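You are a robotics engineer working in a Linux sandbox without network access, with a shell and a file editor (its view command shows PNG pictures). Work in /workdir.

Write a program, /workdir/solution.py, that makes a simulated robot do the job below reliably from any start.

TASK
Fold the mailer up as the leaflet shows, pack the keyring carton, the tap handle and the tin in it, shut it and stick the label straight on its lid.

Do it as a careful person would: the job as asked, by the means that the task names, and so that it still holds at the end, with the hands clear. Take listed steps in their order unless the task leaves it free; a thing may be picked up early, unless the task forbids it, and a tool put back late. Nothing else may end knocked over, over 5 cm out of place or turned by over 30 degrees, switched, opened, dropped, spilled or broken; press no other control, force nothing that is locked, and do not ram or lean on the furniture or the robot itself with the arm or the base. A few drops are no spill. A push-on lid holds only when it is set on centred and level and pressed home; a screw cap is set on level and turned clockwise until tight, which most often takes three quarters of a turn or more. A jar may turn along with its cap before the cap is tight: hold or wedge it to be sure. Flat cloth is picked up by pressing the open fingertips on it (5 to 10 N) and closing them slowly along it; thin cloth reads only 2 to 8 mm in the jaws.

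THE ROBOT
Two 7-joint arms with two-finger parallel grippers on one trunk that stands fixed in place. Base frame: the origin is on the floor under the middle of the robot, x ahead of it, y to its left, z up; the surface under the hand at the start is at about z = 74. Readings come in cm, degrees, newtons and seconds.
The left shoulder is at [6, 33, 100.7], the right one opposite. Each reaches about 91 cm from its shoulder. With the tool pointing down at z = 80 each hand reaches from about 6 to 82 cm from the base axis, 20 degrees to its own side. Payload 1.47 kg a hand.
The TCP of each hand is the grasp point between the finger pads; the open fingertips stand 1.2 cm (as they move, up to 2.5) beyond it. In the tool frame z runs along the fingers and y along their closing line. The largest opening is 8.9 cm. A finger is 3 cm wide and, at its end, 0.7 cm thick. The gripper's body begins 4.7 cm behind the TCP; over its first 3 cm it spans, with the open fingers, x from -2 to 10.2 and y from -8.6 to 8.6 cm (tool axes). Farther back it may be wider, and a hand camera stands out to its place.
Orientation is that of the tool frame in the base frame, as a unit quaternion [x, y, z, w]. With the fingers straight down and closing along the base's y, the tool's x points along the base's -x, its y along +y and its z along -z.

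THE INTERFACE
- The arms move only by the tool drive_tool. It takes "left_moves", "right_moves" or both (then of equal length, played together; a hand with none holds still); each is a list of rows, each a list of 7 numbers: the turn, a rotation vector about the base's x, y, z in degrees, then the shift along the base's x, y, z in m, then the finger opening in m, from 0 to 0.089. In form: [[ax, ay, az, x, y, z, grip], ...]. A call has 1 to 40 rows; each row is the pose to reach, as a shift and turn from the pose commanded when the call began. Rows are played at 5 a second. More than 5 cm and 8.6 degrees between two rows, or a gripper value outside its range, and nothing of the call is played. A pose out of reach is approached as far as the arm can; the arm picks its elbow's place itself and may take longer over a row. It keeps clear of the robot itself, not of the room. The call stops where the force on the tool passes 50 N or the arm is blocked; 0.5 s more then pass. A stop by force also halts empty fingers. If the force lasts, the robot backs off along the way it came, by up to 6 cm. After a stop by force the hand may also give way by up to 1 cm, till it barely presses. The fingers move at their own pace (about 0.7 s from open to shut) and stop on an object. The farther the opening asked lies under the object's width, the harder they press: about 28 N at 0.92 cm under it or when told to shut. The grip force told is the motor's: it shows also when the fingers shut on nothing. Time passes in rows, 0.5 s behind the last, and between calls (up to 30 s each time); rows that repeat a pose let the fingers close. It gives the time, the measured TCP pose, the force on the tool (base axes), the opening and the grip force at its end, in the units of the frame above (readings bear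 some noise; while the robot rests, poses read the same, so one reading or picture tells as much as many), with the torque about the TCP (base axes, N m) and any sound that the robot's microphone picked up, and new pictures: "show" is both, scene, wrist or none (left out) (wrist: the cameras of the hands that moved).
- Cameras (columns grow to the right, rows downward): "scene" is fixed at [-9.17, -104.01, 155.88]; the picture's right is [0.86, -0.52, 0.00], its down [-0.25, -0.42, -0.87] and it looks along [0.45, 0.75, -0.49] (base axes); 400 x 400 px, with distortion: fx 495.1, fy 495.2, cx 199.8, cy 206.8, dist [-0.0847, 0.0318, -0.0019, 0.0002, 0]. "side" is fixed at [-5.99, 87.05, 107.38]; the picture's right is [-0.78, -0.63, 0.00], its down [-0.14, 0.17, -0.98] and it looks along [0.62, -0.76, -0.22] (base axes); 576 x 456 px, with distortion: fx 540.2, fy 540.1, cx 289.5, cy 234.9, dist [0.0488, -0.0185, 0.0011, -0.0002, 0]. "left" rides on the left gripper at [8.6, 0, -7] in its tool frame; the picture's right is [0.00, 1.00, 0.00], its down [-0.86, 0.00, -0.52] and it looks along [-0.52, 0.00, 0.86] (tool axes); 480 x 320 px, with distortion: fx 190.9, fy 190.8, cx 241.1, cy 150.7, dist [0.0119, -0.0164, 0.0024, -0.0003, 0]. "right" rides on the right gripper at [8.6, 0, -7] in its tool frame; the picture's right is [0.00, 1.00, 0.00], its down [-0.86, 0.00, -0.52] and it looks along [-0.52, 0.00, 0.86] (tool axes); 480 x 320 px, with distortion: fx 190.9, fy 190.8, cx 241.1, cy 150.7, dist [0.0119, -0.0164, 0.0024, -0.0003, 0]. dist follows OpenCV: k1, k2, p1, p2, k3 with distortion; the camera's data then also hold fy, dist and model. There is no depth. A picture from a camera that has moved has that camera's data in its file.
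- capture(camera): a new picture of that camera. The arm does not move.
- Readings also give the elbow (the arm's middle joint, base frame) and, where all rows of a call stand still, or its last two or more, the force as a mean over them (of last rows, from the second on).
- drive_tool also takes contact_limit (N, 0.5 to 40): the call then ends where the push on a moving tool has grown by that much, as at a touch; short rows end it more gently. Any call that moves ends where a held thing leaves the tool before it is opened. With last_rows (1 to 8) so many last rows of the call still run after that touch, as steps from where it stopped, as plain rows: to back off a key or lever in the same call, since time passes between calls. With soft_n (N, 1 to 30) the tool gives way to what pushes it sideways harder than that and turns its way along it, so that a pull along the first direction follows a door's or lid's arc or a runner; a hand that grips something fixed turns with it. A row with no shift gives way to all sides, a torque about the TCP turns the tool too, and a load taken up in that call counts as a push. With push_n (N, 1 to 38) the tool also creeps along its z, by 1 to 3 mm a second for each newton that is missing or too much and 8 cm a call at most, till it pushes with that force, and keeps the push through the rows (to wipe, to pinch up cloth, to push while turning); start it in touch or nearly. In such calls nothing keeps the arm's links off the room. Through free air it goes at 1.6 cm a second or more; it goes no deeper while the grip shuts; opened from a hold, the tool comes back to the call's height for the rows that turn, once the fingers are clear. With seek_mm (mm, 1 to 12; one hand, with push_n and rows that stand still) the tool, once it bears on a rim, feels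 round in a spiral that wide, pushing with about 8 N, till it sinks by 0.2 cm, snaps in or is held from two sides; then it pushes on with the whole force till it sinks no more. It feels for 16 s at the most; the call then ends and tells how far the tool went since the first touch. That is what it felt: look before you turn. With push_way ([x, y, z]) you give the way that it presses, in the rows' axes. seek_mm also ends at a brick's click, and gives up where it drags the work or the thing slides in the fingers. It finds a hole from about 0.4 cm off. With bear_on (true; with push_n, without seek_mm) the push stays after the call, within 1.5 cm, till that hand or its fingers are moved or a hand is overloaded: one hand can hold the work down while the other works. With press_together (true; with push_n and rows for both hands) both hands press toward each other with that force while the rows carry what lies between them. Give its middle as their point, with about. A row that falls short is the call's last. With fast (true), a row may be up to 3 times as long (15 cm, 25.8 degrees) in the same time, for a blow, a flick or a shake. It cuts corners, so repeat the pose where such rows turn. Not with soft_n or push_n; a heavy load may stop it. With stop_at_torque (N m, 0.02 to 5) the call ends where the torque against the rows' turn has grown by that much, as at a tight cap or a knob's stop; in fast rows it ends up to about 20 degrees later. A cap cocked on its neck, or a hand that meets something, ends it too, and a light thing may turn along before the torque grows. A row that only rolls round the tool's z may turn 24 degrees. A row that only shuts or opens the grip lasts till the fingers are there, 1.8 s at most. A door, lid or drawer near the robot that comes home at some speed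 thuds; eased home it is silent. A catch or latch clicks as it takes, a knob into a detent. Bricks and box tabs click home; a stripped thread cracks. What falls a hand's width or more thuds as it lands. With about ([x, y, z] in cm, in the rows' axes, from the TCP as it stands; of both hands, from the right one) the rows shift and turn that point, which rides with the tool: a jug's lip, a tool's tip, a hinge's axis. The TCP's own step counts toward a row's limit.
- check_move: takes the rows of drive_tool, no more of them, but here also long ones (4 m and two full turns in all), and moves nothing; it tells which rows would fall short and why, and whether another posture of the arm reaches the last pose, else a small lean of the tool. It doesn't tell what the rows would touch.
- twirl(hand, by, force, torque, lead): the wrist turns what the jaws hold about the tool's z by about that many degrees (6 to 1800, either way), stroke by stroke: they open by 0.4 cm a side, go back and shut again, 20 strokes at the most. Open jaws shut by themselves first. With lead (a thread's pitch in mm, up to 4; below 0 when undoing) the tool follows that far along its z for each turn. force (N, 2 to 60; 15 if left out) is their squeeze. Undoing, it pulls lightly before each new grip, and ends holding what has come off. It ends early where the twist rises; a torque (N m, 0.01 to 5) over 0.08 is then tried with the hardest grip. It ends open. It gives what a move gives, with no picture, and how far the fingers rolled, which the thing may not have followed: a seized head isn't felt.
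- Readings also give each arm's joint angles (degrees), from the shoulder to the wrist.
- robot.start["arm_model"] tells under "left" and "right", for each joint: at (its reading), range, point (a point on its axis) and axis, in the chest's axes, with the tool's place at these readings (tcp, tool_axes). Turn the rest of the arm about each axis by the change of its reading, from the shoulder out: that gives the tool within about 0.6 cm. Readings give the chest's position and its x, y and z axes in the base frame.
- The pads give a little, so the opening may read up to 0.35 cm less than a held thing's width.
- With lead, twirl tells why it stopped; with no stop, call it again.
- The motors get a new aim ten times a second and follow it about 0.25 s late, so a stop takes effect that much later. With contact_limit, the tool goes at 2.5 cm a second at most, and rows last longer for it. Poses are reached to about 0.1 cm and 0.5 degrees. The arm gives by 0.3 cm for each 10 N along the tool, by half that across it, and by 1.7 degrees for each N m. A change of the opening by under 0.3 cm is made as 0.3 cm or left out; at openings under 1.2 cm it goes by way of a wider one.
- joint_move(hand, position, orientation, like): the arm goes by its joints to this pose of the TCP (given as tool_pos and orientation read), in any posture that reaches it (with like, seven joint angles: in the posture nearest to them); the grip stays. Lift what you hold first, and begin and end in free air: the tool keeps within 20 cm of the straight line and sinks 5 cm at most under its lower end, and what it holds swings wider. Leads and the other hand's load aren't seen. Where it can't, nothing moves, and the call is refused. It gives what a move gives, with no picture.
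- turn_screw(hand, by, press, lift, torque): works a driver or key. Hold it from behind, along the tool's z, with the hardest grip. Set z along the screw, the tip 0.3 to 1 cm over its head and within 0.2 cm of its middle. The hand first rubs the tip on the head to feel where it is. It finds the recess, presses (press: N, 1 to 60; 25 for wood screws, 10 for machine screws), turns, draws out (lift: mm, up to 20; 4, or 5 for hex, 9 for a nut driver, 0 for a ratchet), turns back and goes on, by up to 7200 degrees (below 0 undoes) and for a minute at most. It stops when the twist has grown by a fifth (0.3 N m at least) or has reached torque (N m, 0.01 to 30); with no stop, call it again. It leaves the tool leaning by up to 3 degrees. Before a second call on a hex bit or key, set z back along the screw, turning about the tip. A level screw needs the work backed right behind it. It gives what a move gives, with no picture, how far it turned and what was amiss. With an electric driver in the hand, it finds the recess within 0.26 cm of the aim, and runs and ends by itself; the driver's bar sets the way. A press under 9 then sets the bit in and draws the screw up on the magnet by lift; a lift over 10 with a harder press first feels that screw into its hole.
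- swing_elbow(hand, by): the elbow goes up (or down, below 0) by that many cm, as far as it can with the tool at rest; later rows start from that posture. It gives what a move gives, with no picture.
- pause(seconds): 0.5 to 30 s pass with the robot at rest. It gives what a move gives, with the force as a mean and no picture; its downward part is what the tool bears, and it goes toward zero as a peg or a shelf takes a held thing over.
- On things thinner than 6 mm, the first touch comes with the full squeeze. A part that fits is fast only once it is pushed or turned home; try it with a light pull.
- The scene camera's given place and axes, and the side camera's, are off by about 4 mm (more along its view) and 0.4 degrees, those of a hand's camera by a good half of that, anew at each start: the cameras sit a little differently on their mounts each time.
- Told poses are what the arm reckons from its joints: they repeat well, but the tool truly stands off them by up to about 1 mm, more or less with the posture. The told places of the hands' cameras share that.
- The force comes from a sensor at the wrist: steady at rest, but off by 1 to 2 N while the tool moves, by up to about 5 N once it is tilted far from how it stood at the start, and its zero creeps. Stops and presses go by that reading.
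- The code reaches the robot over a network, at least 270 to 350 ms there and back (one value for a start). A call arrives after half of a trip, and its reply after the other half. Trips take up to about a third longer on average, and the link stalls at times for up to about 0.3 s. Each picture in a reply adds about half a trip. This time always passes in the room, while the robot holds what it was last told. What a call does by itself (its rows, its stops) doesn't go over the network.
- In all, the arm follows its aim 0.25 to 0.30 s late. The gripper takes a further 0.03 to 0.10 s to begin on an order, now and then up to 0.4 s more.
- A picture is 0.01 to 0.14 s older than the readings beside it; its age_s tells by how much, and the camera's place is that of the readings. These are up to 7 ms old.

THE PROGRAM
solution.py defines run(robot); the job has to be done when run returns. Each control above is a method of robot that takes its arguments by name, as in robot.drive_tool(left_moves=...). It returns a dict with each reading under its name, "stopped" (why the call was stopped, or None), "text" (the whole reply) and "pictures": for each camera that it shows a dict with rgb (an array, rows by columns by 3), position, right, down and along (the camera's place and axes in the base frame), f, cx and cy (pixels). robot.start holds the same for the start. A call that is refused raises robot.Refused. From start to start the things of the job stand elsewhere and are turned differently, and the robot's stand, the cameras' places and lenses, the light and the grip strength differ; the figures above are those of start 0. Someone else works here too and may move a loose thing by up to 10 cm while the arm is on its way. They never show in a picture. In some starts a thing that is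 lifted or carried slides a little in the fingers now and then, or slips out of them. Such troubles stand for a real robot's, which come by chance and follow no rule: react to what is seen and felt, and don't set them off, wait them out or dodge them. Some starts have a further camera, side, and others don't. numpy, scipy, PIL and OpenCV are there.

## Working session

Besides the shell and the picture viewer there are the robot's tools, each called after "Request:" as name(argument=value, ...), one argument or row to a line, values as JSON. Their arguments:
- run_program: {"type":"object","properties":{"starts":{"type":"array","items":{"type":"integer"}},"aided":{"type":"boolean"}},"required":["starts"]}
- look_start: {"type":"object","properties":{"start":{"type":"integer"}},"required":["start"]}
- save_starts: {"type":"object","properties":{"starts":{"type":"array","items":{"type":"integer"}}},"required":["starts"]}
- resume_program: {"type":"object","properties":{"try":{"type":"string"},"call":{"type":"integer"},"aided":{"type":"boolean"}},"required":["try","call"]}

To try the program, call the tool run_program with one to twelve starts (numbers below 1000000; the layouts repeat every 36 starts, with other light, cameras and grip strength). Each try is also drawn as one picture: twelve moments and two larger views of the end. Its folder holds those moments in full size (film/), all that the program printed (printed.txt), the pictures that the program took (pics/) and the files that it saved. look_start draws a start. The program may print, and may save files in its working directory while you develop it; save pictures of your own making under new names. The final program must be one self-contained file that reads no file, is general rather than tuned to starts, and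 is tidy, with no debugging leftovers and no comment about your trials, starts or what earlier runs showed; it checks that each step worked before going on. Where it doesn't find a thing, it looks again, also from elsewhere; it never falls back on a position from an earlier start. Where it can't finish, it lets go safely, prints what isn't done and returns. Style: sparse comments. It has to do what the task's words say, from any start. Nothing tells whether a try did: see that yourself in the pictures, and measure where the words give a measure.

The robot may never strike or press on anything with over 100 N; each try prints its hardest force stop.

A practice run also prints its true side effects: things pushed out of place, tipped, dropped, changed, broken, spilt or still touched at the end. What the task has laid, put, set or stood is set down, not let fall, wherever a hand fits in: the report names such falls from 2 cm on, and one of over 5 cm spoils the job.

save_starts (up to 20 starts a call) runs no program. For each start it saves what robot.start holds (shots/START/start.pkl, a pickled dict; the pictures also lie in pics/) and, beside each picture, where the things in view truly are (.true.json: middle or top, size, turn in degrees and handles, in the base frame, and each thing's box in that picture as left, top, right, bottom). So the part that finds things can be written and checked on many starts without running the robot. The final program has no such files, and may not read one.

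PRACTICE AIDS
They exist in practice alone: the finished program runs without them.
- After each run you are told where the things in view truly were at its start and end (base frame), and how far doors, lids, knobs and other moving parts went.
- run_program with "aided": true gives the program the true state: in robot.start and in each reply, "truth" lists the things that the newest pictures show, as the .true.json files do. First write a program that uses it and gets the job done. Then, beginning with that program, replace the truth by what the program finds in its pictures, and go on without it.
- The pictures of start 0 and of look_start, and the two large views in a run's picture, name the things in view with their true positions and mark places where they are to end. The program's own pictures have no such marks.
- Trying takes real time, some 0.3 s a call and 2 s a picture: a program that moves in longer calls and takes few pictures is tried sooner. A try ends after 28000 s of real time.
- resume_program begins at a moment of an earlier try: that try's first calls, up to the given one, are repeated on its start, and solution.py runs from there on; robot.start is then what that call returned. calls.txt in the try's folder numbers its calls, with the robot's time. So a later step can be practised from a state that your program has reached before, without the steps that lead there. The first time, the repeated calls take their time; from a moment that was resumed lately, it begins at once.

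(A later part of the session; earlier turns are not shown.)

Request:
run_program(
  starts=[2,13,18,9,16,17,20,21,22,23,25,26],
  aided=true,
)

```text
start 2: the program ran to its end; ended at 1044 s after 494 calls; force stops 0; side effects: none; picture: runs/068_start2/film.png
truly, at the start (base frame, cm): mailer middle [40.0, 12.0, 74.1], turned -119.0 degrees; keyring carton middle [64.0, 29.5, 74.8], turned -45.0 degrees; mailer inside top [40.4, 11.8, 74.3], turned -119.0 degrees; tap handle middle [33.8, 48.0, 74.9], turned -89.0 degrees; tin middle [57.4, 48.0, 74.9], turned -148.0 degrees; label middle [50.1, -28.0, 81.6], turned -70.0 degrees; mailer left inner wall middle [49.7, 29.7, 74.1], turned to -0.0 degrees (shut 90.0, open 0.0); mailer left wall top middle [47.9, 26.5, 74.1], turned to -0.0 degrees (shut 90.0, open 0.0); mailer left front ear middle [38.0, 26.0, 74.1], turned to -0.0 degrees (shut 90.0, open 0.0); mailer left outer wall middle [46.1, 23.2, 74.1], turned to -0.0 degrees (shut 90.0, open 0.0); mailer right back ear middle [42.0, -1.9, 74.1], turned to 0.0 degrees (shut 90.0, open 0.0); mailer right lid wing middle [49.7, -5.5, 74.1], turned to 0.0 degrees (shut 90.0, open 0.0); mailer back wall middle [47.5, 7.9, 74.1], turned to -0.0 degrees (shut 90.0, open 0.0); mailer lid middle [54.9, 3.9, 74.1], turned to -0.0 degrees (shut 90.0, open 0.0); mailer right outer wall middle [33.9, 0.9, 74.1], turned to -0.0 degrees (shut 90.0, open 0.0); mailer left back ear middle [52.8, 17.9, 74.1], turned to 0.0 degrees (shut 90.0, open 0.0)
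truly, at the end (base frame, cm): mailer middle [44.6, 17.7, 74.1], turned -107.0 degrees; keyring carton middle [45.0, 17.6, 75.1], turned -18.0 degrees; mailer inside top [45.0, 17.6, 74.3], turned -107.0 degrees; tap handle middle [43.0, 18.4, 78.7], turned -122.0 degrees; tin middle [44.6, 17.9, 76.9], turned -153.0 degrees; label middle [44.2, 15.8, 80.9], turned -107.0 degrees; mailer right wall top middle [42.0, 9.1, 80.9], turned to 91.0 degrees (shut 90.0, open 0.0); mailer left wall top middle [47.2, 26.3, 80.9], turned to 93.5 degrees (shut 90.0, open 0.0); mailer right front ear middle [39.2, 9.9, 77.4], turned to 89.5 degrees (shut 90.0, open 0.0); mailer right outer wall middle [41.9, 8.7, 77.6], turned to 89.6 degrees (shut 90.0, open 0.0); mailer right lid wing middle [42.5, 9.9, 78.2], turned to 92.8 degrees (shut 90.0, open 0.0); mailer right inner wall middle [42.1, 9.4, 77.6], turned to 88.4 degrees (shut 90.0, open 0.0); mailer right back ear middle [44.7, 8.3, 77.4], turned to 89.5 degrees (shut 90.0, open 0.0); mailer left front ear middle [44.4, 27.2, 77.4], turned to 89.5 degrees (shut 90.0, open 0.0); mailer left outer wall middle [47.3, 26.7, 77.6], turned to 89.6 degrees (shut 90.0, open 0.0); mailer left lid wing middle [47.1, 25.4, 78.2], turned to 92.4 degrees (shut 90.0, open 0.0)
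truly, parts that move: mailer left inner wall turns from 90 (shut) to 0 (open) degrees: -0 at the start, -0 to 107.4 on the way, 85.8 at the end; mailer left wall top turns from 90 (shut) to 0 (open) degrees: -0 at the start, -0.9 to 99.1 on the way, 93.5 at the end; mailer left front ear turns from 90 (shut) to 0 (open) degrees: -0 at the start, -0 to 169.2 on the way, 89.5 at the end; mailer left outer wall turns from 90 (shut) to 0 (open) degrees: -0 at the start, -0 to 90.4 on the way, 89.6 at the end; mailer right back ear turns from 90 (shut) to 0 (open) degrees: 0 at the start, -50.3 to 164.9 on the way, 89.5 at the end; mailer right lid wing turns from 90 (shut) to 0 (open) degrees: 0 at the start, 0 to 168.9 on the way, 92.8 at the end; mailer back wall turns from 90 (shut) to 0 (open) degrees: -0 at the start, -0 to 153.9 on the way, 91.1 at the end; mailer lid turns from 90 (shut) to 0 (open) degrees: -0 at the start, -3.1 to 91.5 on the way, 91.5 at the end
1044 The mailer is packed, shut and labelled.

start 13: the program ran to its end; ended at 1150 s after 559 calls; force stops 0; side effects: none; picture: runs/068_start13/film.png
truly, at the start (base frame, cm): mailer middle [51.9, -17.2, 74.1], turned -89.0 degrees; keyring carton middle [78.0, 8.1, 74.8], turned 130.0 degrees; mailer inside top [52.3, -17.2, 74.3], turned -89.0 degrees; tap handle middle [62.8, 6.7, 74.9], turned -32.0 degrees; tin middle [71.9, 27.9, 74.9], turned -97.0 degrees; label middle [65.7, -47.6, 81.6], turned -94.0 degrees; mailer front wall middle [43.4, -17.4, 74.1], turned to -0.0 degrees (shut 90.0, open 0.0); mailer right front ear middle [43.8, -28.6, 74.1], turned to -0.0 degrees (shut 90.0, open 0.0); mailer right outer wall middle [52.2, -29.9, 74.1],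 turned to -0.0 degrees (shut 90.0, open 0.0); mailer left front ear middle [43.3, -6.1, 74.1], turned to -0.0 degrees (shut 90.0, open 0.0); mailer right wall top middle [52.3, -33.7, 74.1], turned to -0.0 degrees (shut 90.0, open 0.0); mailer right inner wall middle [52.4, -37.3, 74.1], turned to -0.0 degrees (shut 90.0, open 0.0); mailer back wall middle [60.5, -17.0, 74.1], turned to -0.0 degrees (shut 90.0, open 0.0); mailer left outer wall middle [51.7, -4.4, 74.1], turned to -0.0 degrees (shut 90.0, open 0.0); mailer right back ear middle [60.6, -28.3, 74.1], turned to 0.0 degrees (shut 90.0, open 0.0); mailer left wall top middle [51.6, -0.7, 74.1], turned to -0.0 degrees (shut 90.0, open 0.0)
truly, at the end (base frame, cm): mailer middle [51.0, -6.0, 74.1], turned -98.0 degrees; keyring carton middle [51.6, -6.1, 75.1], turned -8.0 degrees; mailer inside top [51.4, -6.1, 74.3], turned -98.0 degrees; tap handle middle [50.9, -5.9, 78.7], turned -100.0 degrees; tin middle [50.9, -6.0, 76.9], turned -159.0 degrees; label middle [50.9, -8.0, 80.9], turned -99.0 degrees; mailer left wall top middle [52.3, 2.9, 80.9], turned to 92.5 degrees (shut 90.0, open 0.0); mailer right wall top middle [49.8, -14.9, 80.9], turned to 92.4 degrees (shut 90.0, open 0.0); mailer left front ear middle [49.4, 3.3, 77.4], turned to 89.5 degrees (shut 90.0, open 0.0); mailer right front ear middle [46.9, -14.5, 77.4], turned to 89.5 degrees (shut 90.0, open 0.0); mailer left outer wall middle [52.3, 3.3, 77.6], turned to 89.6 degrees (shut 90.0, open 0.0); mailer left lid wing middle [52.3, 2.0, 78.2], turned to 93.1 degrees (shut 90.0, open 0.0); mailer right outer wall middle [49.7, -15.3, 77.6], turned to 89.6 degrees (shut 90.0, open 0.0); mailer left inner wall middle [52.2, 2.6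, 77.6], turned to 86.9 degrees (shut 90.0, open 0.0); mailer right lid wing middle [50.1, -14.1, 78.2], turned to 92.1 degrees (shut 90.0, open 0.0); mailer right inner wall middle [49.8, -14.6, 77.6], turned to 87.0 degrees (shut 90.0, open 0.0)
truly, parts that move: mailer front wall turns from 90 (shut) to 0 (open) degrees: -0 at the start, -0.1 to 131.6 on the way, 89.3 at the end; mailer right front ear turns from 90 (shut) to 0 (open) degrees: -0 at the start, -0 to 168.5 on the way, 89.5 at the end; mailer right outer wall turns from 90 (shut) to 0 (open) degrees: -0 at the start, -0 to 90.4 on the way, 89.6 at the end; mailer left front ear turns from 90 (shut) to 0 (open) degrees: -0 at the start, -0 to 169.7 on the way, 89.5 at the end; mailer right wall top turns from 90 (shut) to 0 (open) degrees: -0 at the start, -0.9 to 98.8 on the way, 92.4 at the end; mailer right inner wall turns from 90 (shut) to 0 (open) degrees: -0 at the start, -0 to 108.2 on the way, 87 at the end; mailer back wall turns from 90 (shut) to 0 (open) degrees: -0 at the start, -0 to 157 on the way, 91.1 at the end; mailer left outer wall turns from 90 (shut) to 0 (open) degrees: -0 at the start, -0.3 to 90.4 on the way, 89.6 at the end
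1150 The mailer is packed, shut and labelled.

start 18: the program ran to its end; ended at 1015 s after 489 calls; force stops 0; side effects: none; picture: runs/068_start18/film.png
truly, at the start (base frame, cm): mailer middle [43.9, 7.9, 74.1], turned -75.0 degrees; keyring carton middle [60.9, 45.2, 74.8], turned -44.0 degrees; mailer inside top [44.3, 8.0, 74.3], turned -75.0 degrees; tap handle middle [42.2, 46.8, 74.9], turned -79.0 degrees; tin middle [51.5, 33.9, 74.9], turned -31.0 degrees; label middle [56.8, -15.5, 81.6], turned -106.0 degrees; mailer right outer wall middle [47.2, -4.4, 74.1], turned to -0.0 degrees (shut 90.0, open 0.0); mailer right wall top middle [48.2, -8.0, 74.1], turned to -0.0 degrees (shut 90.0, open 0.0); mailer right back ear middle [55.0, -0.8, 74.1], turned to 0.0 degrees (shut 90.0, open 0.0); mailer left inner wall middle [38.6, 27.3, 74.1], turned to -0.0 degrees (shut 90.0, open 0.0); mailer right front ear middle [38.7, -5.2, 74.1], turned to -0.0 degrees (shut 90.0, open 0.0); mailer back wall middle [52.1, 10.1, 74.1], turned to -0.0 degrees (shut 90.0, open 0.0); mailer left wall top middle [39.5, 23.8, 74.1], turned to -0.0 degrees (shut 90.0, open 0.0); mailer front wall middle [35.7, 5.6, 74.1], turned to 0.0 degrees (shut 90.0, open 0.0); mailer right inner wall middle [49.2, -11.6, 74.1], turned to -0.0 degrees (shut 90.0, open 0.0); mailer left outer wall middle [40.5, 20.2, 74.1], turned to -0.0 degrees (shut 90.0, open 0.0)
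truly, at the end (base frame, cm): mailer middle [42.8, 11.5, 74.1], turned -108.0 degrees; keyring carton middle [43.2, 11.3, 75.1], turned -18.0 degrees; mailer inside top [43.2, 11.3, 74.3], turned -108.0 degrees; tap handle middle [42.0, 11.8, 78.7], turned -107.0 degrees; tin middle [42.6, 11.7, 76.9], turned -33.0 degrees; label middle [42.3, 9.6, 80.9], turned -108.0 degrees; mailer right wall top middle [40.0, 2.9, 80.9], turned to 92.1 degrees (shut 90.0, open 0.0); mailer left wall top middle [45.6, 20.0, 80.9], turned to 93.6 degrees (shut 90.0, open 0.0); mailer right lid wing middle [40.5, 3.6, 78.2], turned to 91.1 degrees (shut 90.0, open 0.0); mailer right outer wall middle [39.9, 2.6, 77.6], turned to 89.6 degrees (shut 90.0, open 0.0); mailer right front ear middle [37.3, 3.8, 77.4], turned to 89.5 degrees (shut 90.0, open 0.0); mailer right inner wall middle [40.1, 3.2, 77.6], turned to 87.3 degrees (shut 90.0, open 0.0); mailer right back ear middle [42.7, 2.0, 77.4], turned to 89.5 degrees (shut 90.0, open 0.0); mailer left front ear middle [42.8, 20.9, 77.4], turned to 89.5 degrees (shut 90.0, open 0.0); mailer left outer wall middle [45.7, 20.4, 77.6], turned to 89.6 degrees (shut 90.0, open 0.0); mailer left lid wing middle [45.5, 19.1, 78.2], turned to 93.1 degrees (shut 90.0, open 0.0)
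truly, parts that move: mailer right outer wall turns from 90 (shut) to 0 (open) degrees: -0 at the start, -0.5 to 90.4 on the way, 89.6 at the end; mailer right wall top turns from 90 (shut) to 0 (open) degrees: -0 at the start, -0.8 to 99.2 on the way, 92.1 at the end; mailer right back ear turns from 90 (shut) to 0 (open) degrees: 0 at the start, -66.9 to 158 on the way, 89.5 at the end; mailer left inner wall turns from 90 (shut) to 0 (open) degrees: -0 at the start, -0 to 107.9 on the way, 85.8 at the end; mailer right front ear turns from 90 (shut) to 0 (open) degrees: -0 at the start, -0 to 170 on the way, 89.5 at the end; mailer back wall turns from 90 (shut) to 0 (open) degrees: -0 at the start, -0 to 159 on the way, 91.1 at the end; mailer left wall top turns from 90 (shut) to 0 (open) degrees: -0 at the start, -0.9 to 99.2 on the way, 93.6 at the end; mailer front wall turns from 90 (shut) to 0 (open) degrees: 0 at the start, 0 to 131.4 on the way, 89.3 at the end
1015 The mailer is packed, shut and labelled.

start 9: the program ran to its end; ended at 984 s after 488 calls; force stops 0; side effects: none; picture: runs/068_start9/film.png
truly, at the start (base frame, cm): mailer middle [68.9, 0.5, 74.1], turned 110.0 degrees; keyring carton middle [74.9, 39.1, 74.8], turned -81.0 degrees; mailer inside top [68.5, 0.4, 74.3], turned 110.0 degrees; tap handle middle [55.7, 21.9, 74.9], turned 49.0 degrees; tin middle [55.7, 34.2, 74.9], turned 52.0 degrees; label middle [60.6, -31.8, 81.6], turned -76.0 degrees; mailer tuck flap middle [45.4, -7.9, 74.1], turned to -0.0 degrees (shut 90.0, open 0.0); mailer lid middle [52.9, -5.2, 74.1], turned to -0.0 degrees (shut 90.0, open 0.0); mailer left lid wing middle [56.6, -15.2, 74.1], turned to 0.0 degrees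 (shut 90.0, open 0.0); mailer back wall middle [60.8, -2.4, 74.1], turned to -0.0 degrees (shut 90.0, open 0.0); mailer right inner wall middle [62.1, 19.5, 74.1], turned to -0.0 degrees (shut 90.0, open 0.0); mailer right lid wing middle [49.4, 4.9, 74.1], turned to 0.0 degrees (shut 90.0, open 0.0); mailer left back ear middle [64.8, -12.9, 74.1], turned to 0.0 degrees (shut 90.0, open 0.0); mailer right wall top middle [63.3, 16.0, 74.1], turned to -0.0 degrees (shut 90.0, open 0.0); mailer right back ear middle [57.2, 8.3, 74.1], turned to 0.0 degrees (shut 90.0, open 0.0); mailer right outer wall middle [64.6, 12.5, 74.1], turned to -0.0 degrees (shut 90.0, open 0.0)
truly, at the end (base frame, cm): mailer middle [52.6, 12.1, 74.1], turned -85.0 degrees; keyring carton middle [53.1, 12.2, 75.1], turned -175.0 degrees; mailer inside top [53.0, 12.2, 74.3], turned -85.0 degrees; tap handle middle [53.5, 53.8, 74.9], turned 49.0 degrees; tin middle [49.8, 55.3, 74.9], turned 154.0 degrees; label middle [60.6, -31.8, 81.6], turned -76.0 degrees; mailer right lid wing middle [58.6, 1.9, 85.9], turned to 0.7 degrees (shut 90.0, open 0.0); mailer left lid wing middle [56.7, 23.2, 85.9], turned to 1.0 degrees (shut 90.0, open 0.0); mailer right wall top middle [53.4, 3.1, 80.9], turned to 92.6 degrees (shut 90.0, open 0.0); mailer left wall top middle [51.8, 21.1, 80.9], turned to 94.0 degrees (shut 90.0, open 0.0); mailer right front ear middle [50.5, 2.9, 77.4], turned to 89.5 degrees (shut 90.0, open 0.0); mailer left front ear middle [48.9, 20.8, 77.4], turned to 89.5 degrees (shut 90.0, open 0.0); mailer tuck flap middle [57.6, 12.6, 94.0], turned to 0.0 degrees (shut 90.0, open 0.0); mailer right outer wall middle [53.4, 2.8, 77.6], turned to 89.6 degrees (shut 90.0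, open 0.0); mailer left outer wall middle [51.8, 21.4, 77.6], turned to 89.6 degrees (shut 90.0, open 0.0); mailer right inner wall middle [53.3, 3.5, 77.6], turned to 86.7 degrees (shut 90.0, open 0.0)
truly, parts that move: mailer tuck flap turns from 90 (shut) to 0 (open) degrees: -0 at the start, -0 to -0 on the way, 0 at the end; mailer lid turns from 90 (shut) to 0 (open) degrees: -0 at the start, -0 to 10 on the way, 0.5 at the end; mailer left lid wing turns from 90 (shut) to 0 (open) degrees: 0 at the start, 0 to 6.1 on the way, 1 at the end; mailer back wall turns from 90 (shut) to 0 (open) degrees: -0 at the start, -0.1 to 160.3 on the way, 89.9 at the end; mailer right inner wall turns from 90 (shut) to 0 (open) degrees: -0 at the start, -0.2 to 109.7 on the way, 86.7 at the end; mailer right lid wing turns from 90 (shut) to 0 (open) degrees: 0 at the start, 0 to 1.2 on the way, 0.7 at the end; mailer left back ear turns from 90 (shut) to 0 (open) degrees: 0 at the start, -70.8 to 165.5 on the way, 89.5 at the end; mailer right wall top turns from 90 (shut) to 0 (open) degrees: -0 at the start, -0.9 to 98.8 on the way, 92.6 at the end
984 Stopped, because the tin wasn't found. Not done: packing, shutting the lid, labelling.

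start 16: the program ran to its end; ended at 1150 s after 533 calls; force stops 1, the hardest at 50 N; side effects: none; picture: runs/068_start16/film.png
truly, at the start (base frame, cm): mailer middle [50.2, 0.1, 74.1], turned -47.0 degrees; keyring carton middle [73.6, 27.9, 74.8], turned 82.0 degrees; mailer inside top [50.5, 0.4, 74.3], turned -47.0 degrees; tap handle middle [57.6, 43.0, 74.9], turned -43.0 degrees; tin middle [44.3, 34.0, 74.9], turned 143.0 degrees; label middle [40.6, -26.4, 81.6], turned -106.0 degrees; mailer left lid wing middle [55.3, 19.5, 74.1], turned to 0.0 degrees (shut 90.0, open 0.0); mailer left back ear middle [48.7, 14.1, 74.1], turned to 0.0 degrees (shut 90.0, open 0.0); mailer left inner wall middle [36.5, 14.9, 74.1], turned to -0.0 degrees (shut 90.0, open 0.0); mailer left wall top middle [39.0, 12.2, 74.1], turned to -0.0 degrees (shut 90.0, open 0.0); mailer left outer wall middle [41.6, 9.5, 74.1], turned to -0.0 degrees (shut 90.0, open 0.0); label feeder middle [46.5, -28.1, 77.7], turned -106.0 degrees; mailer right front ear middle [51.7, -13.8, 74.1], turned to -0.0 degrees (shut 90.0, open 0.0); mailer front wall middle [44.0, -5.7, 74.1], turned to 0.0 degrees (shut 90.0, open 0.0); mailer lid middle [62.7, 11.6, 74.1], turned to -0.0 degrees (shut 90.0, open 0.0); mailer back wall middle [56.5, 6.0, 74.1], turned to -0.0 degrees (shut 90.0, open 0.0)
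truly, at the end (base frame, cm): mailer middle [48.0, 18.5, 74.1], turned -98.0 degrees; keyring carton middle [48.7, 18.3, 75.1], turned -7.0 degrees; mailer inside top [48.4, 18.5, 74.3], turned -98.0 degrees; tap handle middle [44.4, 19.0, 77.2], turned -98.0 degrees; tin middle [48.7, 18.5, 76.9], turned 142.0 degrees; label middle [47.9, 16.5, 80.9], turned -98.0 degrees; mailer right wall top middle [46.8, 9.6, 80.9], turned to 90.6 degrees (shut 90.0, open 0.0); mailer left wall top middle [49.3, 27.5, 80.9], turned to 92.7 degrees (shut 90.0, open 0.0); mailer right front ear middle [43.9, 10.0, 77.4], turned to 89.5 degrees (shut 90.0, open 0.0); mailer left front ear middle [46.4, 27.9, 77.4], turned to 89.5 degrees (shut 90.0, open 0.0); mailer right outer wall middle [46.7, 9.3, 77.6], turned to 89.6 degrees (shut 90.0, open 0.0); mailer left outer wall middle [49.4, 27.8, 77.6], turned to 89.6 degrees (shut 90.0, open 0.0); mailer right lid wing middle [47.1, 10.5, 78.2], turned to 93.7 degrees (shut 90.0, open 0.0); mailer left lid wing middle [49.4, 26.5, 78.2], turned to 92.2 degrees (shut 90.0, open 0.0); mailer right inner wall middle [46.8, 10.0, 77.6], turned to 88.8 degrees (shut 90.0, open 0.0); mailer left inner wall middle [49.3, 27.1, 77.6], turned to 86.7 degrees (shut 90.0, open 0.0)
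truly, parts that move: mailer left lid wing turns from 90 (shut) to 0 (open) degrees: 0 at the start, 0 to 167.1 on the way, 92.2 at the end; mailer left back ear turns from 90 (shut) to 0 (open) degrees: 0 at the start, -69.6 to 167.1 on the way, 89.5 at the end; mailer left inner wall turns from 90 (shut) to 0 (open) degrees: -0 at the start, -0 to 110.5 on the way, 86.7 at the end; mailer left wall top turns from 90 (shut) to 0 (open) degrees: -0 at the start, -1 to 99.2 on the way, 92.7 at the end; mailer left outer wall turns from 90 (shut) to 0 (open) degrees: -0 at the start, -0 to 90.4 on the way, 89.6 at the end; mailer right front ear turns from 90 (shut) to 0 (open) degrees: -0 at the start, -0 to 172 on the way, 89.5 at the end; mailer front wall turns from 90 (shut) to 0 (open) degrees: 0 at the start, 0 to 131.3 on the way, 89.3 at the end; mailer lid turns from 90 (shut) to 0 (open) degrees: -0 at the start, -3.7 to 91.5 on the way, 91.5 at the end
1150 The mailer is packed, shut and labelled.

start 17: the program ran to its end; ended at 1304 s after 621 calls; force stops 5, the hardest at 50 N; side effects: none; picture: runs/068_start17/film.png
truly, at the start (base frame, cm): mailer middle [59.8, 11.6, 74.1], turned 130.0 degrees; keyring carton middle [70.0, 35.8, 74.8], turned 107.0 degrees; mailer inside top [59.5, 11.3, 74.3], turned 130.0 degrees; tap handle middle [48.7, 38.3, 74.9], turned -14.0 degrees; tin middle [60.8, 41.9, 74.9], turned -84.0 degrees; label middle [45.9, -25.0, 81.6], turned -58.0 degrees; mailer lid middle [46.9, 0.6, 74.1], turned to -0.0 degrees (shut 90.0, open 0.0); mailer tuck flap middle [40.8, -4.6, 74.1], turned to -0.0 degrees (shut 90.0, open 0.0); mailer left lid wing middle [53.9, -7.5, 74.1], turned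 to 0.0 degrees (shut 90.0, open 0.0); mailer back wall middle [53.2, 6.0, 74.1], turned to -0.0 degrees (shut 90.0, open 0.0); mailer right lid wing middle [40.0, 8.7, 74.1], turned to 0.0 degrees (shut 90.0, open 0.0); mailer left back ear middle [60.7, -2.5, 74.1], turned to 0.0 degrees (shut 90.0, open 0.0); mailer right back ear middle [46.1, 14.7, 74.1], turned to 0.0 degrees (shut 90.0, open 0.0); label feeder middle [51.0, -21.8, 77.7], turned -58.0 degrees; mailer left outer wall middle [68.0, 1.9, 74.1], turned to -0.0 degrees (shut 90.0, open 0.0); mailer right outer wall middle [51.5, 21.3, 74.1], turned to -0.0 degrees (shut 90.0, open 0.0)
truly, at the end (base frame, cm): mailer middle [46.6, 24.3, 74.1], turned -96.0 degrees; keyring carton middle [47.1, 24.2, 75.1], turned -6.0 degrees; mailer inside top [47.0, 24.3, 74.3], turned -96.0 degrees; tap handle middle [42.8, 23.3, 77.2], turned -96.0 degrees; tin middle [46.7, 24.2, 76.9], turned -87.0 degrees; label middle [46.5, 22.2, 80.9], turned -95.0 degrees; mailer right wall top middle [45.6, 15.4, 80.9], turned to 91.8 degrees (shut 90.0, open 0.0); mailer left wall top middle [47.5, 33.3, 80.9], turned to 93.3 degrees (shut 90.0, open 0.0); mailer right front ear middle [42.7, 15.7, 77.4], turned to 89.5 degrees (shut 90.0, open 0.0); mailer left front ear middle [44.6, 33.6, 77.4], turned to 89.5 degrees (shut 90.0, open 0.0); mailer right outer wall middle [45.6, 15.0, 77.6], turned to 89.6 degrees (shut 90.0, open 0.0); mailer right lid wing middle [45.9, 16.1, 78.2], turned to 89.2 degrees (shut 90.0, open 0.0); mailer left outer wall middle [47.6, 33.6, 77.6], turned to 89.6 degrees (shut 90.0, open 0.0); mailer right inner wall middle [45.7, 15.7, 77.6], turned to 87.5 degrees (shut 90.0, open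 0.0); mailer left lid wing middle [47.6, 32.4, 78.2], turned to 91.8 degrees (shut 90.0, open 0.0); mailer left inner wall middle [47.5, 32.9, 77.6], turned to 86.1 degrees (shut 90.0, open 0.0)
truly, parts that move: mailer lid turns from 90 (shut) to 0 (open) degrees: -0 at the start, -3.6 to 91.5 on the way, 91.5 at the end; mailer tuck flap turns from 90 (shut) to 0 (open) degrees: -0 at the start, -0 to 117.9 on the way, 88.1 at the end; mailer left lid wing turns from 90 (shut) to 0 (open) degrees: 0 at the start, 0 to 167.2 on the way, 91.8 at the end; mailer back wall turns from 90 (shut) to 0 (open) degrees: -0 at the start, -0.1 to 160.6 on the way, 91.1 at the end; mailer right lid wing turns from 90 (shut) to 0 (open) degrees: 0 at the start, 0 to 165.3 on the way, 89.2 at the end; mailer left back ear turns from 90 (shut) to 0 (open) degrees: 0 at the start, -70.4 to 164.4 on the way, 89.5 at the end; mailer right back ear turns from 90 (shut) to 0 (open) degrees: 0 at the start, -72 to 157.5 on the way, 89.5 at the end; mailer left outer wall turns from 90 (shut) to 0 (open) degrees: -0 at the start, -0.1 to 90.4 on the way, 89.6 at the end
1304 The mailer is packed, shut and labelled.

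start 20: the program ran to its end; ended at 1046 s after 498 calls; force stops 0; side effects: none; picture: runs/068_start20/film.png
truly, at the start (base frame, cm): mailer middle [47.5, 9.2, 74.1], turned -94.0 degrees; keyring carton middle [61.8, 33.7, 74.8], turned -31.0 degrees; mailer inside top [47.9, 9.2, 74.3], turned -94.0 degrees; tap handle middle [41.3, 35.8, 74.9], turned -96.0 degrees; tin middle [63.2, 45.6, 74.9], turned -70.0 degrees; label middle [65.8, -17.7, 81.6], turned -62.0 degrees; mailer right front ear middle [38.3, -1.4, 74.1], turned to -0.0 degrees (shut 90.0, open 0.0); mailer right outer wall middle [46.5, -3.5, 74.1], turned to -0.0 degrees (shut 90.0, open 0.0); mailer right wall top middle [46.3, -7.2, 74.1], turned to -0.0 degrees (shut 90.0, open 0.0); mailer right inner wall middle [46.0, -10.8, 74.1], turned to -0.0 degrees (shut 90.0, open 0.0); mailer front wall middle [39.0, 9.9, 74.1], turned to 0.0 degrees (shut 90.0, open 0.0); mailer right back ear middle [55.0, -2.6, 74.1], turned to 0.0 degrees (shut 90.0, open 0.0); mailer left inner wall middle [48.9, 29.3, 74.1], turned to -0.0 degrees (shut 90.0, open 0.0); mailer left wall top middle [48.7, 25.7, 74.1], turned to -0.0 degrees (shut 90.0, open 0.0); mailer back wall middle [56.0, 8.6, 74.1], turned to -0.0 degrees (shut 90.0, open 0.0); mailer left front ear middle [39.9, 21.1, 74.1], turned to -0.0 degrees (shut 90.0, open 0.0)
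truly, at the end (base frame, cm): mailer middle [46.7, 8.3, 74.1], turned -82.0 degrees; keyring carton middle [47.3, 8.2, 75.1], turned 7.0 degrees; mailer inside top [47.1, 8.3, 74.3], turned -82.0 degrees; tap handle middle [46.0, 8.2, 78.7], turned -87.0 degrees; tin middle [46.5, 8.0, 76.9], turned -56.0 degrees; label middle [47.3, 6.3, 80.9], turned -82.0 degrees; mailer left wall top middle [45.4, 17.2, 80.9], turned to 93.6 degrees (shut 90.0, open 0.0); mailer right wall top middle [47.9, -0.7, 80.9], turned to 92.5 degrees (shut 90.0, open 0.0); mailer left front ear middle [42.6, 16.8, 77.4], turned to 89.5 degrees (shut 90.0, open 0.0); mailer right front ear middle [45.0, -1.1, 77.4], turned to 89.5 degrees (shut 90.0, open 0.0); mailer left outer wall middle [45.4, 17.5, 77.6], turned to 89.6 degrees (shut 90.0, open 0.0); mailer left lid wing middle [45.8, 16.3, 78.2], turned to 92.3 degrees (shut 90.0, open 0.0); mailer right outer wall middle [47.9, -1.0, 77.6], turned to 89.6 degrees (shut 90.0, open 0.0); mailer left inner wall middle [45.5, 16.8, 77.6], turned to 85.8 degrees (shut 90.0, open 0.0); mailer right lid wing middle [47.9, 0.3, 78.2], turned to 92.2 degrees (shut 90.0, open 0.0); mailer right inner wall middle [47.8, -0.3, 77.6], turned to 86.8 degrees (shut 90.0, open 0.0)
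truly, parts that move: mailer right front ear turns from 90 (shut) to 0 (open) degrees: -0 at the start, -0 to 169.1 on the way, 89.5 at the end; mailer right outer wall turns from 90 (shut) to 0 (open) degrees: -0 at the start, -0.9 to 90.4 on the way, 89.6 at the end; mailer right wall top turns from 90 (shut) to 0 (open) degrees: -0 at the start, -1 to 99.2 on the way, 92.5 at the end; mailer right inner wall turns from 90 (shut) to 0 (open) degrees: -0 at the start, -0 to 108.6 on the way, 86.8 at the end; mailer front wall turns from 90 (shut) to 0 (open) degrees: 0 at the start, 0 to 132.6 on the way, 89.3 at the end; mailer right back ear turns from 90 (shut) to 0 (open) degrees: 0 at the start, -68.2 to 161.5 on the way, 89.5 at the end; mailer left inner wall turns from 90 (shut) to 0 (open) degrees: -0 at the start, -0 to 108 on the way, 85.8 at the end; mailer left wall top turns from 90 (shut) to 0 (open) degrees: -0 at the start, -1.1 to 99 on the way, 93.6 at the end
1046 The mailer is packed, shut and labelled.

start 21: the program ran to its end; ended at 1109 s after 531 calls; force stops 0; side effects: none; picture: runs/068_start21/film.png
truly, at the start (base frame, cm): mailer middle [61.1, 2.2, 74.1], turned -165.0 degrees; keyring carton middle [76.7, 32.1, 74.8], turned 83.0 degrees; mailer inside top [61.2, 1.8, 74.3], turned -165.0 degrees; tap handle middle [56.7, 27.3, 74.9], turned -171.0 degrees; tin middle [53.8, 19.8, 74.9], turned -113.0 degrees; label middle [48.3, -34.8, 81.6], turned -71.0 degrees; mailer right front ear middle [48.1, 7.3, 74.1], turned to -0.0 degrees (shut 90.0, open 0.0); mailer right back ear middle [52.5, -8.9, 74.1], turned to 0.0 degrees (shut 90.0, open 0.0); mailer right inner wall middle [41.7, -3.1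, 74.1], turned to -0.0 degrees (shut 90.0, open 0.0); mailer front wall middle [58.9, 10.4, 74.1], turned to 0.0 degrees (shut 90.0, open 0.0); mailer right lid wing middle [55.2, -16.9, 74.1], turned to 0.0 degrees (shut 90.0, open 0.0); mailer right wall top middle [45.2, -2.1, 74.1], turned to -0.0 degrees (shut 90.0, open 0.0); mailer right outer wall middle [48.8, -1.2, 74.1], turned to -0.0 degrees (shut 90.0, open 0.0); label feeder middle [54.1, -32.8, 77.7], turned -71.0 degrees; mailer back wall middle [63.4, -6.1, 74.1], turned to -0.0 degrees (shut 90.0, open 0.0); mailer lid middle [65.5, -14.2, 74.1], turned to -0.0 degrees (shut 90.0, open 0.0)
truly, at the end (base frame, cm): mailer middle [50.7, 12.7, 74.1], turned -81.0 degrees; keyring carton middle [51.1, 12.9, 75.1], turned 9.0 degrees; mailer inside top [51.1, 12.8, 74.3], turned -81.0 degrees; tap handle middle [50.1, 12.0, 78.7], turned 101.0 degrees; tin middle [50.1, 12.8, 76.9], turned -51.0 degrees; label middle [51.1, 10.6, 80.9], turned -81.0 degrees; mailer right wall top middle [52.1, 3.8, 80.9], turned to 91.9 degrees (shut 90.0, open 0.0); mailer left wall top middle [49.2, 21.6, 80.9], turned to 93.1 degrees (shut 90.0, open 0.0); mailer right front ear middle [49.3, 3.3, 77.4], turned to 89.5 degrees (shut 90.0, open 0.0); mailer left front ear middle [46.3, 21.1, 77.4], turned to 89.5 degrees (shut 90.0, open 0.0); mailer right outer wall middle [52.2, 3.5, 77.6], turned to 89.6 degrees (shut 90.0, open 0.0); mailer left outer wall middle [49.2, 21.9, 77.6], turned to 89.6 degrees (shut 90.0, open 0.0); mailer right lid wing middle [52.2, 4.8, 78.2], turned to 93.8 degrees (shut 90.0, open 0.0); mailer left lid wing middle [49.5, 20.8, 78.2], turned to 89.7 degrees (shut 90.0, open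 0.0); mailer right inner wall middle [52.1, 4.2, 77.6], turned to 87.5 degrees (shut 90.0, open 0.0); mailer left inner wall middle [49.3, 21.2, 77.6], turned to 86.3 degrees (shut 90.0, open 0.0)
truly, parts that move: mailer right front ear turns from 90 (shut) to 0 (open) degrees: -0 at the start, -0 to 172 on the way, 89.5 at the end; mailer right back ear turns from 90 (shut) to 0 (open) degrees: 0 at the start, -70.3 to 160.3 on the way, 89.5 at the end; mailer right inner wall turns from 90 (shut) to 0 (open) degrees: -0 at the start, -0.1 to 109.3 on the way, 87.5 at the end; mailer front wall turns from 90 (shut) to 0 (open) degrees: 0 at the start, 0 to 127.4 on the way, 89.3 at the end; mailer right lid wing turns from 90 (shut) to 0 (open) degrees: 0 at the start, 0 to 167.1 on the way, 93.8 at the end; mailer right wall top turns from 90 (shut) to 0 (open) degrees: -0 at the start, -1.1 to 99.2 on the way, 91.9 at the end; mailer right outer wall turns from 90 (shut) to 0 (open) degrees: -0 at the start, -0.8 to 90.4 on the way, 89.6 at the end; mailer back wall turns from 90 (shut) to 0 (open) degrees: -0 at the start, -0 to 160.1 on the way, 91.1 at the end
1109 The mailer is packed, shut and labelled.

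start 22: the program ran to its end; ended at 1114 s after 528 calls; force stops 0; side effects: none; picture: runs/068_start22/film.png
truly, at the start (base frame, cm): mailer middle [50.2, -9.5, 74.1], turned -102.0 degrees; keyring carton middle [60.2, 35.3, 74.8], turned 62.0 degrees; mailer inside top [50.6, -9.6, 74.3], turned -102.0 degrees; tap handle middle [48.8, 19.8, 74.9], turned 10.0 degrees; tin middle [49.2, 36.9, 74.9], turned -173.0 degrees; label middle [52.7, -42.6, 81.6], turned -83.0 degrees; mailer right front ear middle [39.7, -18.8, 74.1], turned to -0.0 degrees (shut 90.0, open 0.0); mailer right outer wall middle [47.6, -22.0, 74.1], turned to -0.0 degrees (shut 90.0, open 0.0); mailer front wall middle [41.8, -7.8, 74.1], turned to 0.0 degrees (shut 90.0, open 0.0); mailer right wall top middle [46.9, -25.6, 74.1], turned to -0.0 degrees (shut 90.0, open 0.0); mailer right inner wall middle [46.1, -29.2, 74.1], turned to -0.0 degrees (shut 90.0, open 0.0); mailer right back ear middle [56.1, -22.2, 74.1], turned to 0.0 degrees (shut 90.0, open 0.0); mailer back wall middle [58.6, -11.2, 74.1], turned to -0.0 degrees (shut 90.0, open 0.0); mailer left front ear middle [44.2, 3.2, 74.1], turned to -0.0 degrees (shut 90.0, open 0.0); mailer left inner wall middle [54.2, 10.2, 74.1], turned to -0.0 degrees (shut 90.0, open 0.0); mailer left outer wall middle [52.7, 3.0, 74.1], turned to -0.0 degrees (shut 90.0, open 0.0)
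truly, at the end (base frame, cm): mailer middle [43.5, 0.8, 74.1], turned -90.0 degrees; keyring carton middle [44.0, 0.9, 75.1], turned 0.0 degrees; mailer inside top [43.9, 0.8, 74.3], turned -90.0 degrees; tap handle middle [42.4, 0.1, 78.7], turned 86.0 degrees; tin middle [43.0, 0.6, 76.9], turned -170.0 degrees; label middle [43.7, -1.4, 80.9], turned -90.0 degrees; mailer right wall top middle [43.5, -8.3, 80.9], turned to 92.6 degrees (shut 90.0, open 0.0); mailer left wall top middle [43.5, 9.8, 80.9], turned to 93.1 degrees (shut 90.0, open 0.0); mailer right front ear middle [40.5, -8.2, 77.4], turned to 89.5 degrees (shut 90.0, open 0.0); mailer left front ear middle [40.6, 9.8, 77.4], turned to 89.5 degrees (shut 90.0, open 0.0); mailer right outer wall middle [43.5, -8.6, 77.6], turned to 89.6 degrees (shut 90.0, open 0.0); mailer left outer wall middle [43.5, 10.1, 77.6], turned to 89.6 degrees (shut 90.0, open 0.0); mailer right lid wing middle [43.7, -7.4, 78.2], turned to 90.3 degrees (shut 90.0, open 0.0); mailer left lid wing middle [43.7, 8.9, 78.2], turned to 91.0 degrees (shut 90.0, open 0.0); mailer right inner wall middle [43.5, -7.9, 77.6], turned to 86.8 degrees (shut 90.0, open 0.0); mailer left inner wall middle [43.5, 9.4, 77.6], turned to 86.3 degrees (shut 90.0, open 0.0)
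truly, parts that move: mailer right front ear turns from 90 (shut) to 0 (open) degrees: -0 at the start, -0 to 172 on the way, 89.5 at the end; mailer right outer wall turns from 90 (shut) to 0 (open) degrees: -0 at the start, -0 to 90.4 on the way, 89.6 at the end; mailer front wall turns from 90 (shut) to 0 (open) degrees: 0 at the start, 0 to 128.1 on the way, 89.3 at the end; mailer right wall top turns from 90 (shut) to 0 (open) degrees: -0 at the start, -1 to 99 on the way, 92.6 at the end; mailer right inner wall turns from 90 (shut) to 0 (open) degrees: -0 at the start, -0 to 109.4 on the way, 86.8 at the end; mailer right back ear turns from 90 (shut) to 0 (open) degrees: 0 at the start, -72.8 to 162.2 on the way, 89.5 at the end; mailer back wall turns from 90 (shut) to 0 (open) degrees: -0 at the start, -0 to 161.2 on the way, 91.1 at the end; mailer left front ear turns from 90 (shut) to 0 (open) degrees: -0 at the start, -0 to 172 on the way, 89.5 at the end
1114 The mailer is packed, shut and labelled.

start 23: the program ran to its end; ended at 1115 s after 533 calls; force stops 1, the hardest at 50 N; side effects: none; picture: runs/068_start23/film.png
truly, at the start (base frame, cm): mailer middle [53.5, 5.5, 74.1], turned -103.0 degrees; keyring carton middle [59.4, 43.5, 74.8], turned -118.0 degrees; mailer inside top [53.9, 5.4, 74.3], turned -103.0 degrees; tap handle middle [47.6, 30.6, 74.9], turned -88.0 degrees; tin middle [70.9, 24.1, 74.9], turned 142.0 degrees; label middle [64.8, -23.7, 81.6], turned -78.0 degrees; mailer right wall top middle [49.9, -10.6, 74.1], turned to -0.0 degrees (shut 90.0, open 0.0); mailer right inner wall middle [49.1, -14.1, 74.1], turned to -0.0 degrees (shut 90.0, open 0.0); mailer right outer wall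 middle [50.7, -7.0, 74.1], turned to -0.0 degrees (shut 90.0, open 0.0); mailer right front ear middle [42.8, -3.6, 74.1], turned to -0.0 degrees (shut 90.0, open 0.0); mailer right back ear middle [59.2, -7.4, 74.1], turned to 0.0 degrees (shut 90.0, open 0.0); mailer front wall middle [45.2, 7.4, 74.1], turned to 0.0 degrees (shut 90.0, open 0.0); mailer back wall middle [61.9, 3.6, 74.1], turned to -0.0 degrees (shut 90.0, open 0.0); mailer right lid wing middle [67.6, -8.7, 74.1], turned to 0.0 degrees (shut 90.0, open 0.0); label feeder middle [70.8, -22.4, 77.7], turned -78.0 degrees; mailer lid middle [70.0, 1.7, 74.1], turned to -0.0 degrees (shut 90.0, open 0.0)
truly, at the end (base frame, cm): mailer middle [48.7, 3.6, 74.1], turned -89.0 degrees; keyring carton middle [49.3, 3.3, 75.1], turned -179.0 degrees; mailer inside top [49.1, 3.6, 74.3], turned -89.0 degrees; tap handle middle [48.3, 3.6, 78.7], turned -94.0 degrees; tin middle [48.2, 3.3, 76.9], turned 145.0 degrees; label middle [49.1, 1.6, 80.9], turned -89.0 degrees; mailer left wall top middle [48.5, 12.7, 80.9], turned to 93.4 degrees (shut 90.0, open 0.0); mailer right wall top middle [48.9, -5.4, 80.9], turned to 92.1 degrees (shut 90.0, open 0.0); mailer left front ear middle [45.6, 12.6, 77.4], turned to 89.5 degrees (shut 90.0, open 0.0); mailer right front ear middle [46.0, -5.4, 77.4], turned to 89.4 degrees (shut 90.0, open 0.0); mailer left outer wall middle [48.5, 13.0, 77.6], turned to 89.6 degrees (shut 90.0, open 0.0); mailer left lid wing middle [48.7, 11.6, 78.2], turned to 94.6 degrees (shut 90.0, open 0.0); mailer left inner wall middle [48.5, 12.3, 77.6], turned to 86.0 degrees (shut 90.0, open 0.0); mailer right outer wall middle [48.9, -5.7, 77.6], turned to 89.6 degrees (shut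 90.0, open 0.0); mailer right lid wing middle [49.1, -4.3, 78.2], turned to 94.8 degrees (shut 90.0, open 0.0); mailer right inner wall middle [48.9, -5.0, 77.6], turned to 87.3 degrees (shut 90.0, open 0.0)
truly, parts that move: mailer right wall top turns from 90 (shut) to 0 (open) degrees: -0 at the start, -0.9 to 99.1 on the way, 92.1 at the end; mailer right inner wall turns from 90 (shut) to 0 (open) degrees: -0 at the start, -0 to 108.8 on the way, 87.3 at the end; mailer right outer wall turns from 90 (shut) to 0 (open) degrees: -0 at the start, -0.5 to 90.4 on the way, 89.6 at the end; mailer right front ear turns from 90 (shut) to 0 (open) degrees: -0 at the start, -0 to 167 on the way, 89.4 at the end; mailer right back ear turns from 90 (shut) to 0 (open) degrees: 0 at the start, -68.7 to 161.9 on the way, 89.5 at the end; mailer front wall turns from 90 (shut) to 0 (open) degrees: 0 at the start, 0 to 131 on the way, 89.3 at the end; mailer back wall turns from 90 (shut) to 0 (open) degrees: -0 at the start, -0 to 159.6 on the way, 91.1 at the end; mailer right lid wing turns from 90 (shut) to 0 (open) degrees: 0 at the start, 0 to 170.7 on the way, 94.8 at the end
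1114 The mailer is packed, shut and labelled.

start 25: the program ran to its end; ended at 1156 s after 548 calls; force stops 1, the hardest at 50 N; side effects: none; picture: runs/068_start25/film.png
truly, at the start (base frame, cm): mailer middle [54.2, -6.9, 74.1], turned -83.0 degrees; keyring carton middle [58.1, 32.5, 74.8], turned 125.0 degrees; mailer inside top [54.6, -6.8, 74.3], turned -83.0 degrees; tap handle middle [36.6, 16.6, 74.9], turned 168.0 degrees; tin middle [63.0, 15.9, 74.9], turned -27.0 degrees; label middle [43.0, -44.5, 81.6], turned -59.0 degrees; mailer right front ear middle [47.3, -19.1, 74.1], turned to -0.0 degrees (shut 90.0, open 0.0); mailer front wall middle [45.7, -7.9, 74.1], turned to 0.0 degrees (shut 90.0, open 0.0); mailer left inner wall middle [51.6, 13.1, 74.1], turned to -0.0 degrees (shut 90.0, open 0.0); mailer right outer wall middle [55.8, -19.5, 74.1], turned to -0.0 degrees (shut 90.0, open 0.0); mailer left wall top middle [52.1, 9.5, 74.1], turned to -0.0 degrees (shut 90.0, open 0.0); mailer right wall top middle [56.2, -23.2, 74.1], turned to -0.0 degrees (shut 90.0, open 0.0); mailer left front ear middle [44.4, 3.3, 74.1], turned to -0.0 degrees (shut 90.0, open 0.0); mailer left outer wall middle [52.6, 5.8, 74.1], turned to -0.0 degrees (shut 90.0, open 0.0); mailer right inner wall middle [56.7, -26.8, 74.1], turned to -0.0 degrees (shut 90.0, open 0.0); label feeder middle [48.3, -41.3, 77.7], turned -59.0 degrees
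truly, at the end (base frame, cm): mailer middle [44.8, 3.8, 74.1], turned -78.0 degrees; keyring carton middle [45.5, 3.9, 75.1], turned -168.0 degrees; mailer inside top [45.2, 3.9, 74.3], turned -78.0 degrees; tap handle middle [44.3, 3.2, 78.7], turned 105.0 degrees; tin middle [44.8, 3.7, 76.9], turned -46.0 degrees; label middle [45.3, 2.0, 80.9], turned -77.0 degrees; mailer left wall top middle [42.9, 12.7, 80.9], turned to 93.0 degrees (shut 90.0, open 0.0); mailer right wall top middle [46.7, -5.0, 80.9], turned to 92.8 degrees (shut 90.0, open 0.0); mailer left front ear middle [40.0, 12.0, 77.4], turned to 89.5 degrees (shut 90.0, open 0.0); mailer left outer wall middle [42.8, 13.0, 77.6], turned to 89.6 degrees (shut 90.0, open 0.0); mailer left lid wing middle [43.3, 11.8, 78.2], turned to 91.8 degrees (shut 90.0, open 0.0); mailer left inner wall middle [43.0, 12.3, 77.6], turned to 86.4 degrees (shut 90.0, open 0.0); mailer right front ear middle [43.8, -5.6, 77.4], turned to 89.5 degrees (shut 90.0, open 0.0); mailer right outer wall middle [46.7, -5.3, 77.6], turned to 89.6 degrees (shut 90.0, open 0.0); mailer left back ear middle [45.7, 13.2, 77.4], turned to 89.5 degrees (shut 90.0, open 0.0); mailer right lid wing middle [46.7, -4.1, 78.2], turned to 91.3 degrees (shut 90.0, open 0.0)
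truly, parts that move: mailer right front ear turns from 90 (shut) to 0 (open) degrees: -0 at the start, -0 to 169.9 on the way, 89.5 at the end; mailer front wall turns from 90 (shut) to 0 (open) degrees: 0 at the start, 0 to 130.3 on the way, 89.3 at the end; mailer left inner wall turns from 90 (shut) to 0 (open) degrees: -0 at the start, -0 to 110.3 on the way, 86.4 at the end; mailer right outer wall turns from 90 (shut) to 0 (open) degrees: -0 at the start, -0.4 to 90.4 on the way, 89.6 at the end; mailer left wall top turns from 90 (shut) to 0 (open) degrees: -0 at the start, -1 to 99 on the way, 93 at the end; mailer right wall top turns from 90 (shut) to 0 (open) degrees: -0 at the start, -1 to 99.2 on the way, 92.8 at the end; mailer left front ear turns from 90 (shut) to 0 (open) degrees: -0 at the start, -0 to 169.1 on the way, 89.5 at the end; mailer left outer wall turns from 90 (shut) to 0 (open) degrees: -0 at the start, -0 to 90.4 on the way, 89.6 at the end
1156 The mailer is packed, shut and labelled.

start 26: the program ran to its end; ended at 525 s after 260 calls; force stops 5, the hardest at 50 N; side effects: none; picture: runs/068_start26/film.png
truly, at the start (base frame, cm): mailer middle [50.4, 8.2, 74.1], turned -88.0 degrees; keyring carton middle [59.2, 46.0, 74.8], turned 84.0 degrees; mailer inside top [50.8, 8.2, 74.3], turned -88.0 degrees; tap handle middle [46.1, 39.3, 74.9], turned -48.0 degrees; tin middle [67.8, 37.1, 74.9], turned -59.0 degrees; label middle [59.9, -16.3, 81.6], turned -77.0 degrees; mailer right wall top middle [51.1, -8.3, 74.1], turned to -0.0 degrees (shut 90.0, open 0.0); mailer right inner wall middle [51.2, -11.9, 74.1], turned to -0.0 degrees (shut 90.0, open 0.0); mailer right outer wall middle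 [50.9, -4.6, 74.1], turned to -0.0 degrees (shut 90.0, open 0.0); label feeder middle [65.9, -15.0, 77.7], turned -77.0 degrees; mailer right front ear middle [42.5, -3.4, 74.1], turned to -0.0 degrees (shut 90.0, open 0.0); mailer right back ear middle [59.3, -2.7, 74.1], turned to 0.0 degrees (shut 90.0, open 0.0); mailer left inner wall middle [49.7, 28.3, 74.1], turned to -0.0 degrees (shut 90.0, open 0.0); mailer right lid wing middle [67.7, -1.9, 74.1], turned to 0.0 degrees (shut 90.0, open 0.0); mailer front wall middle [41.9, 7.9, 74.1], turned to 0.0 degrees (shut 90.0, open 0.0); mailer back wall middle [59.0, 8.5, 74.1], turned to -0.0 degrees (shut 90.0, open 0.0)
truly, at the end (base frame, cm): mailer middle [46.4, 18.1, 74.2], turned -90.0 degrees; keyring carton middle [59.2, 46.0, 74.8], turned 84.0 degrees; mailer inside top [46.8, 18.1, 74.3], turned -90.0 degrees; tap handle middle [44.8, 52.5, 74.9], turned -50.0 degrees; tin middle [67.0, 44.9, 74.9], turned -59.0 degrees; label middle [59.9, -16.3, 81.6], turned -77.0 degrees; mailer right lid wing middle [53.8, 7.4, 85.7], turned to 0.0 degrees (shut 90.0, open 0.0); mailer left lid wing middle [53.9, 28.8, 85.7], turned to 1.2 degrees (shut 90.0, open 0.0); mailer right front ear middle [38.4, 6.9, 75.9], turned to 0.0 degrees (shut 90.0, open 0.0); mailer left front ear middle [38.6, 29.4, 75.8], turned to 0.1 degrees (shut 90.0, open 0.0); mailer right inner wall middle [46.3, -2.0, 74.2], turned to 0.9 degrees (shut 90.0, open 0.0); mailer left inner wall middle [46.6, 38.2, 74.1], turned to 0.1 degrees (shut 90.0, open 0.0); mailer right wall top middle [46.3, 1.6, 74.2], turned to -0.4 degrees (shut 90.0, open 0.0); mailer left wall top middle [46.6, 34.6, 74.2], turned to -0.1 degrees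 (shut 90.0, open 0.0); mailer left back ear middle [50.1, 27.1, 77.8], turned to 89.1 degrees (shut 90.0, open 0.0); mailer right outer wall middle [46.4, 5.3, 74.2], turned to -0.2 degrees (shut 90.0, open 0.0)
truly, parts that move: mailer right wall top turns from 90 (shut) to 0 (open) degrees: -0 at the start, -1 to 0.1 on the way, -0.4 at the end; mailer right inner wall turns from 90 (shut) to 0 (open) degrees: -0 at the start, -0 to 1.2 on the way, 0.9 at the end; mailer right outer wall turns from 90 (shut) to 0 (open) degrees: -0 at the start, -0.9 to 0.3 on the way, -0.2 at the end; mailer right front ear turns from 90 (shut) to 0 (open) degrees: -0 at the start, -0 to -0 on the way, 0 at the end; mailer right back ear turns from 90 (shut) to 0 (open) degrees: 0 at the start, -71.6 to 0.2 on the way, -35.1 at the end; mailer left inner wall turns from 90 (shut) to 0 (open) degrees: -0 at the start, -0 to 1 on the way, 0.1 at the end; mailer right lid wing turns from 90 (shut) to 0 (open) degrees: 0 at the start, 0 to 0 on the way, 0 at the end; mailer front wall turns from 90 (shut) to 0 (open) degrees: 0 at the start, 0 to 66.3 on the way, 31.4 at the end
525 Stopped, because the crease ('back ear', -1) doesn't stay bent. Not done: folding the mailer, packing, shutting the lid, labelling.
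```

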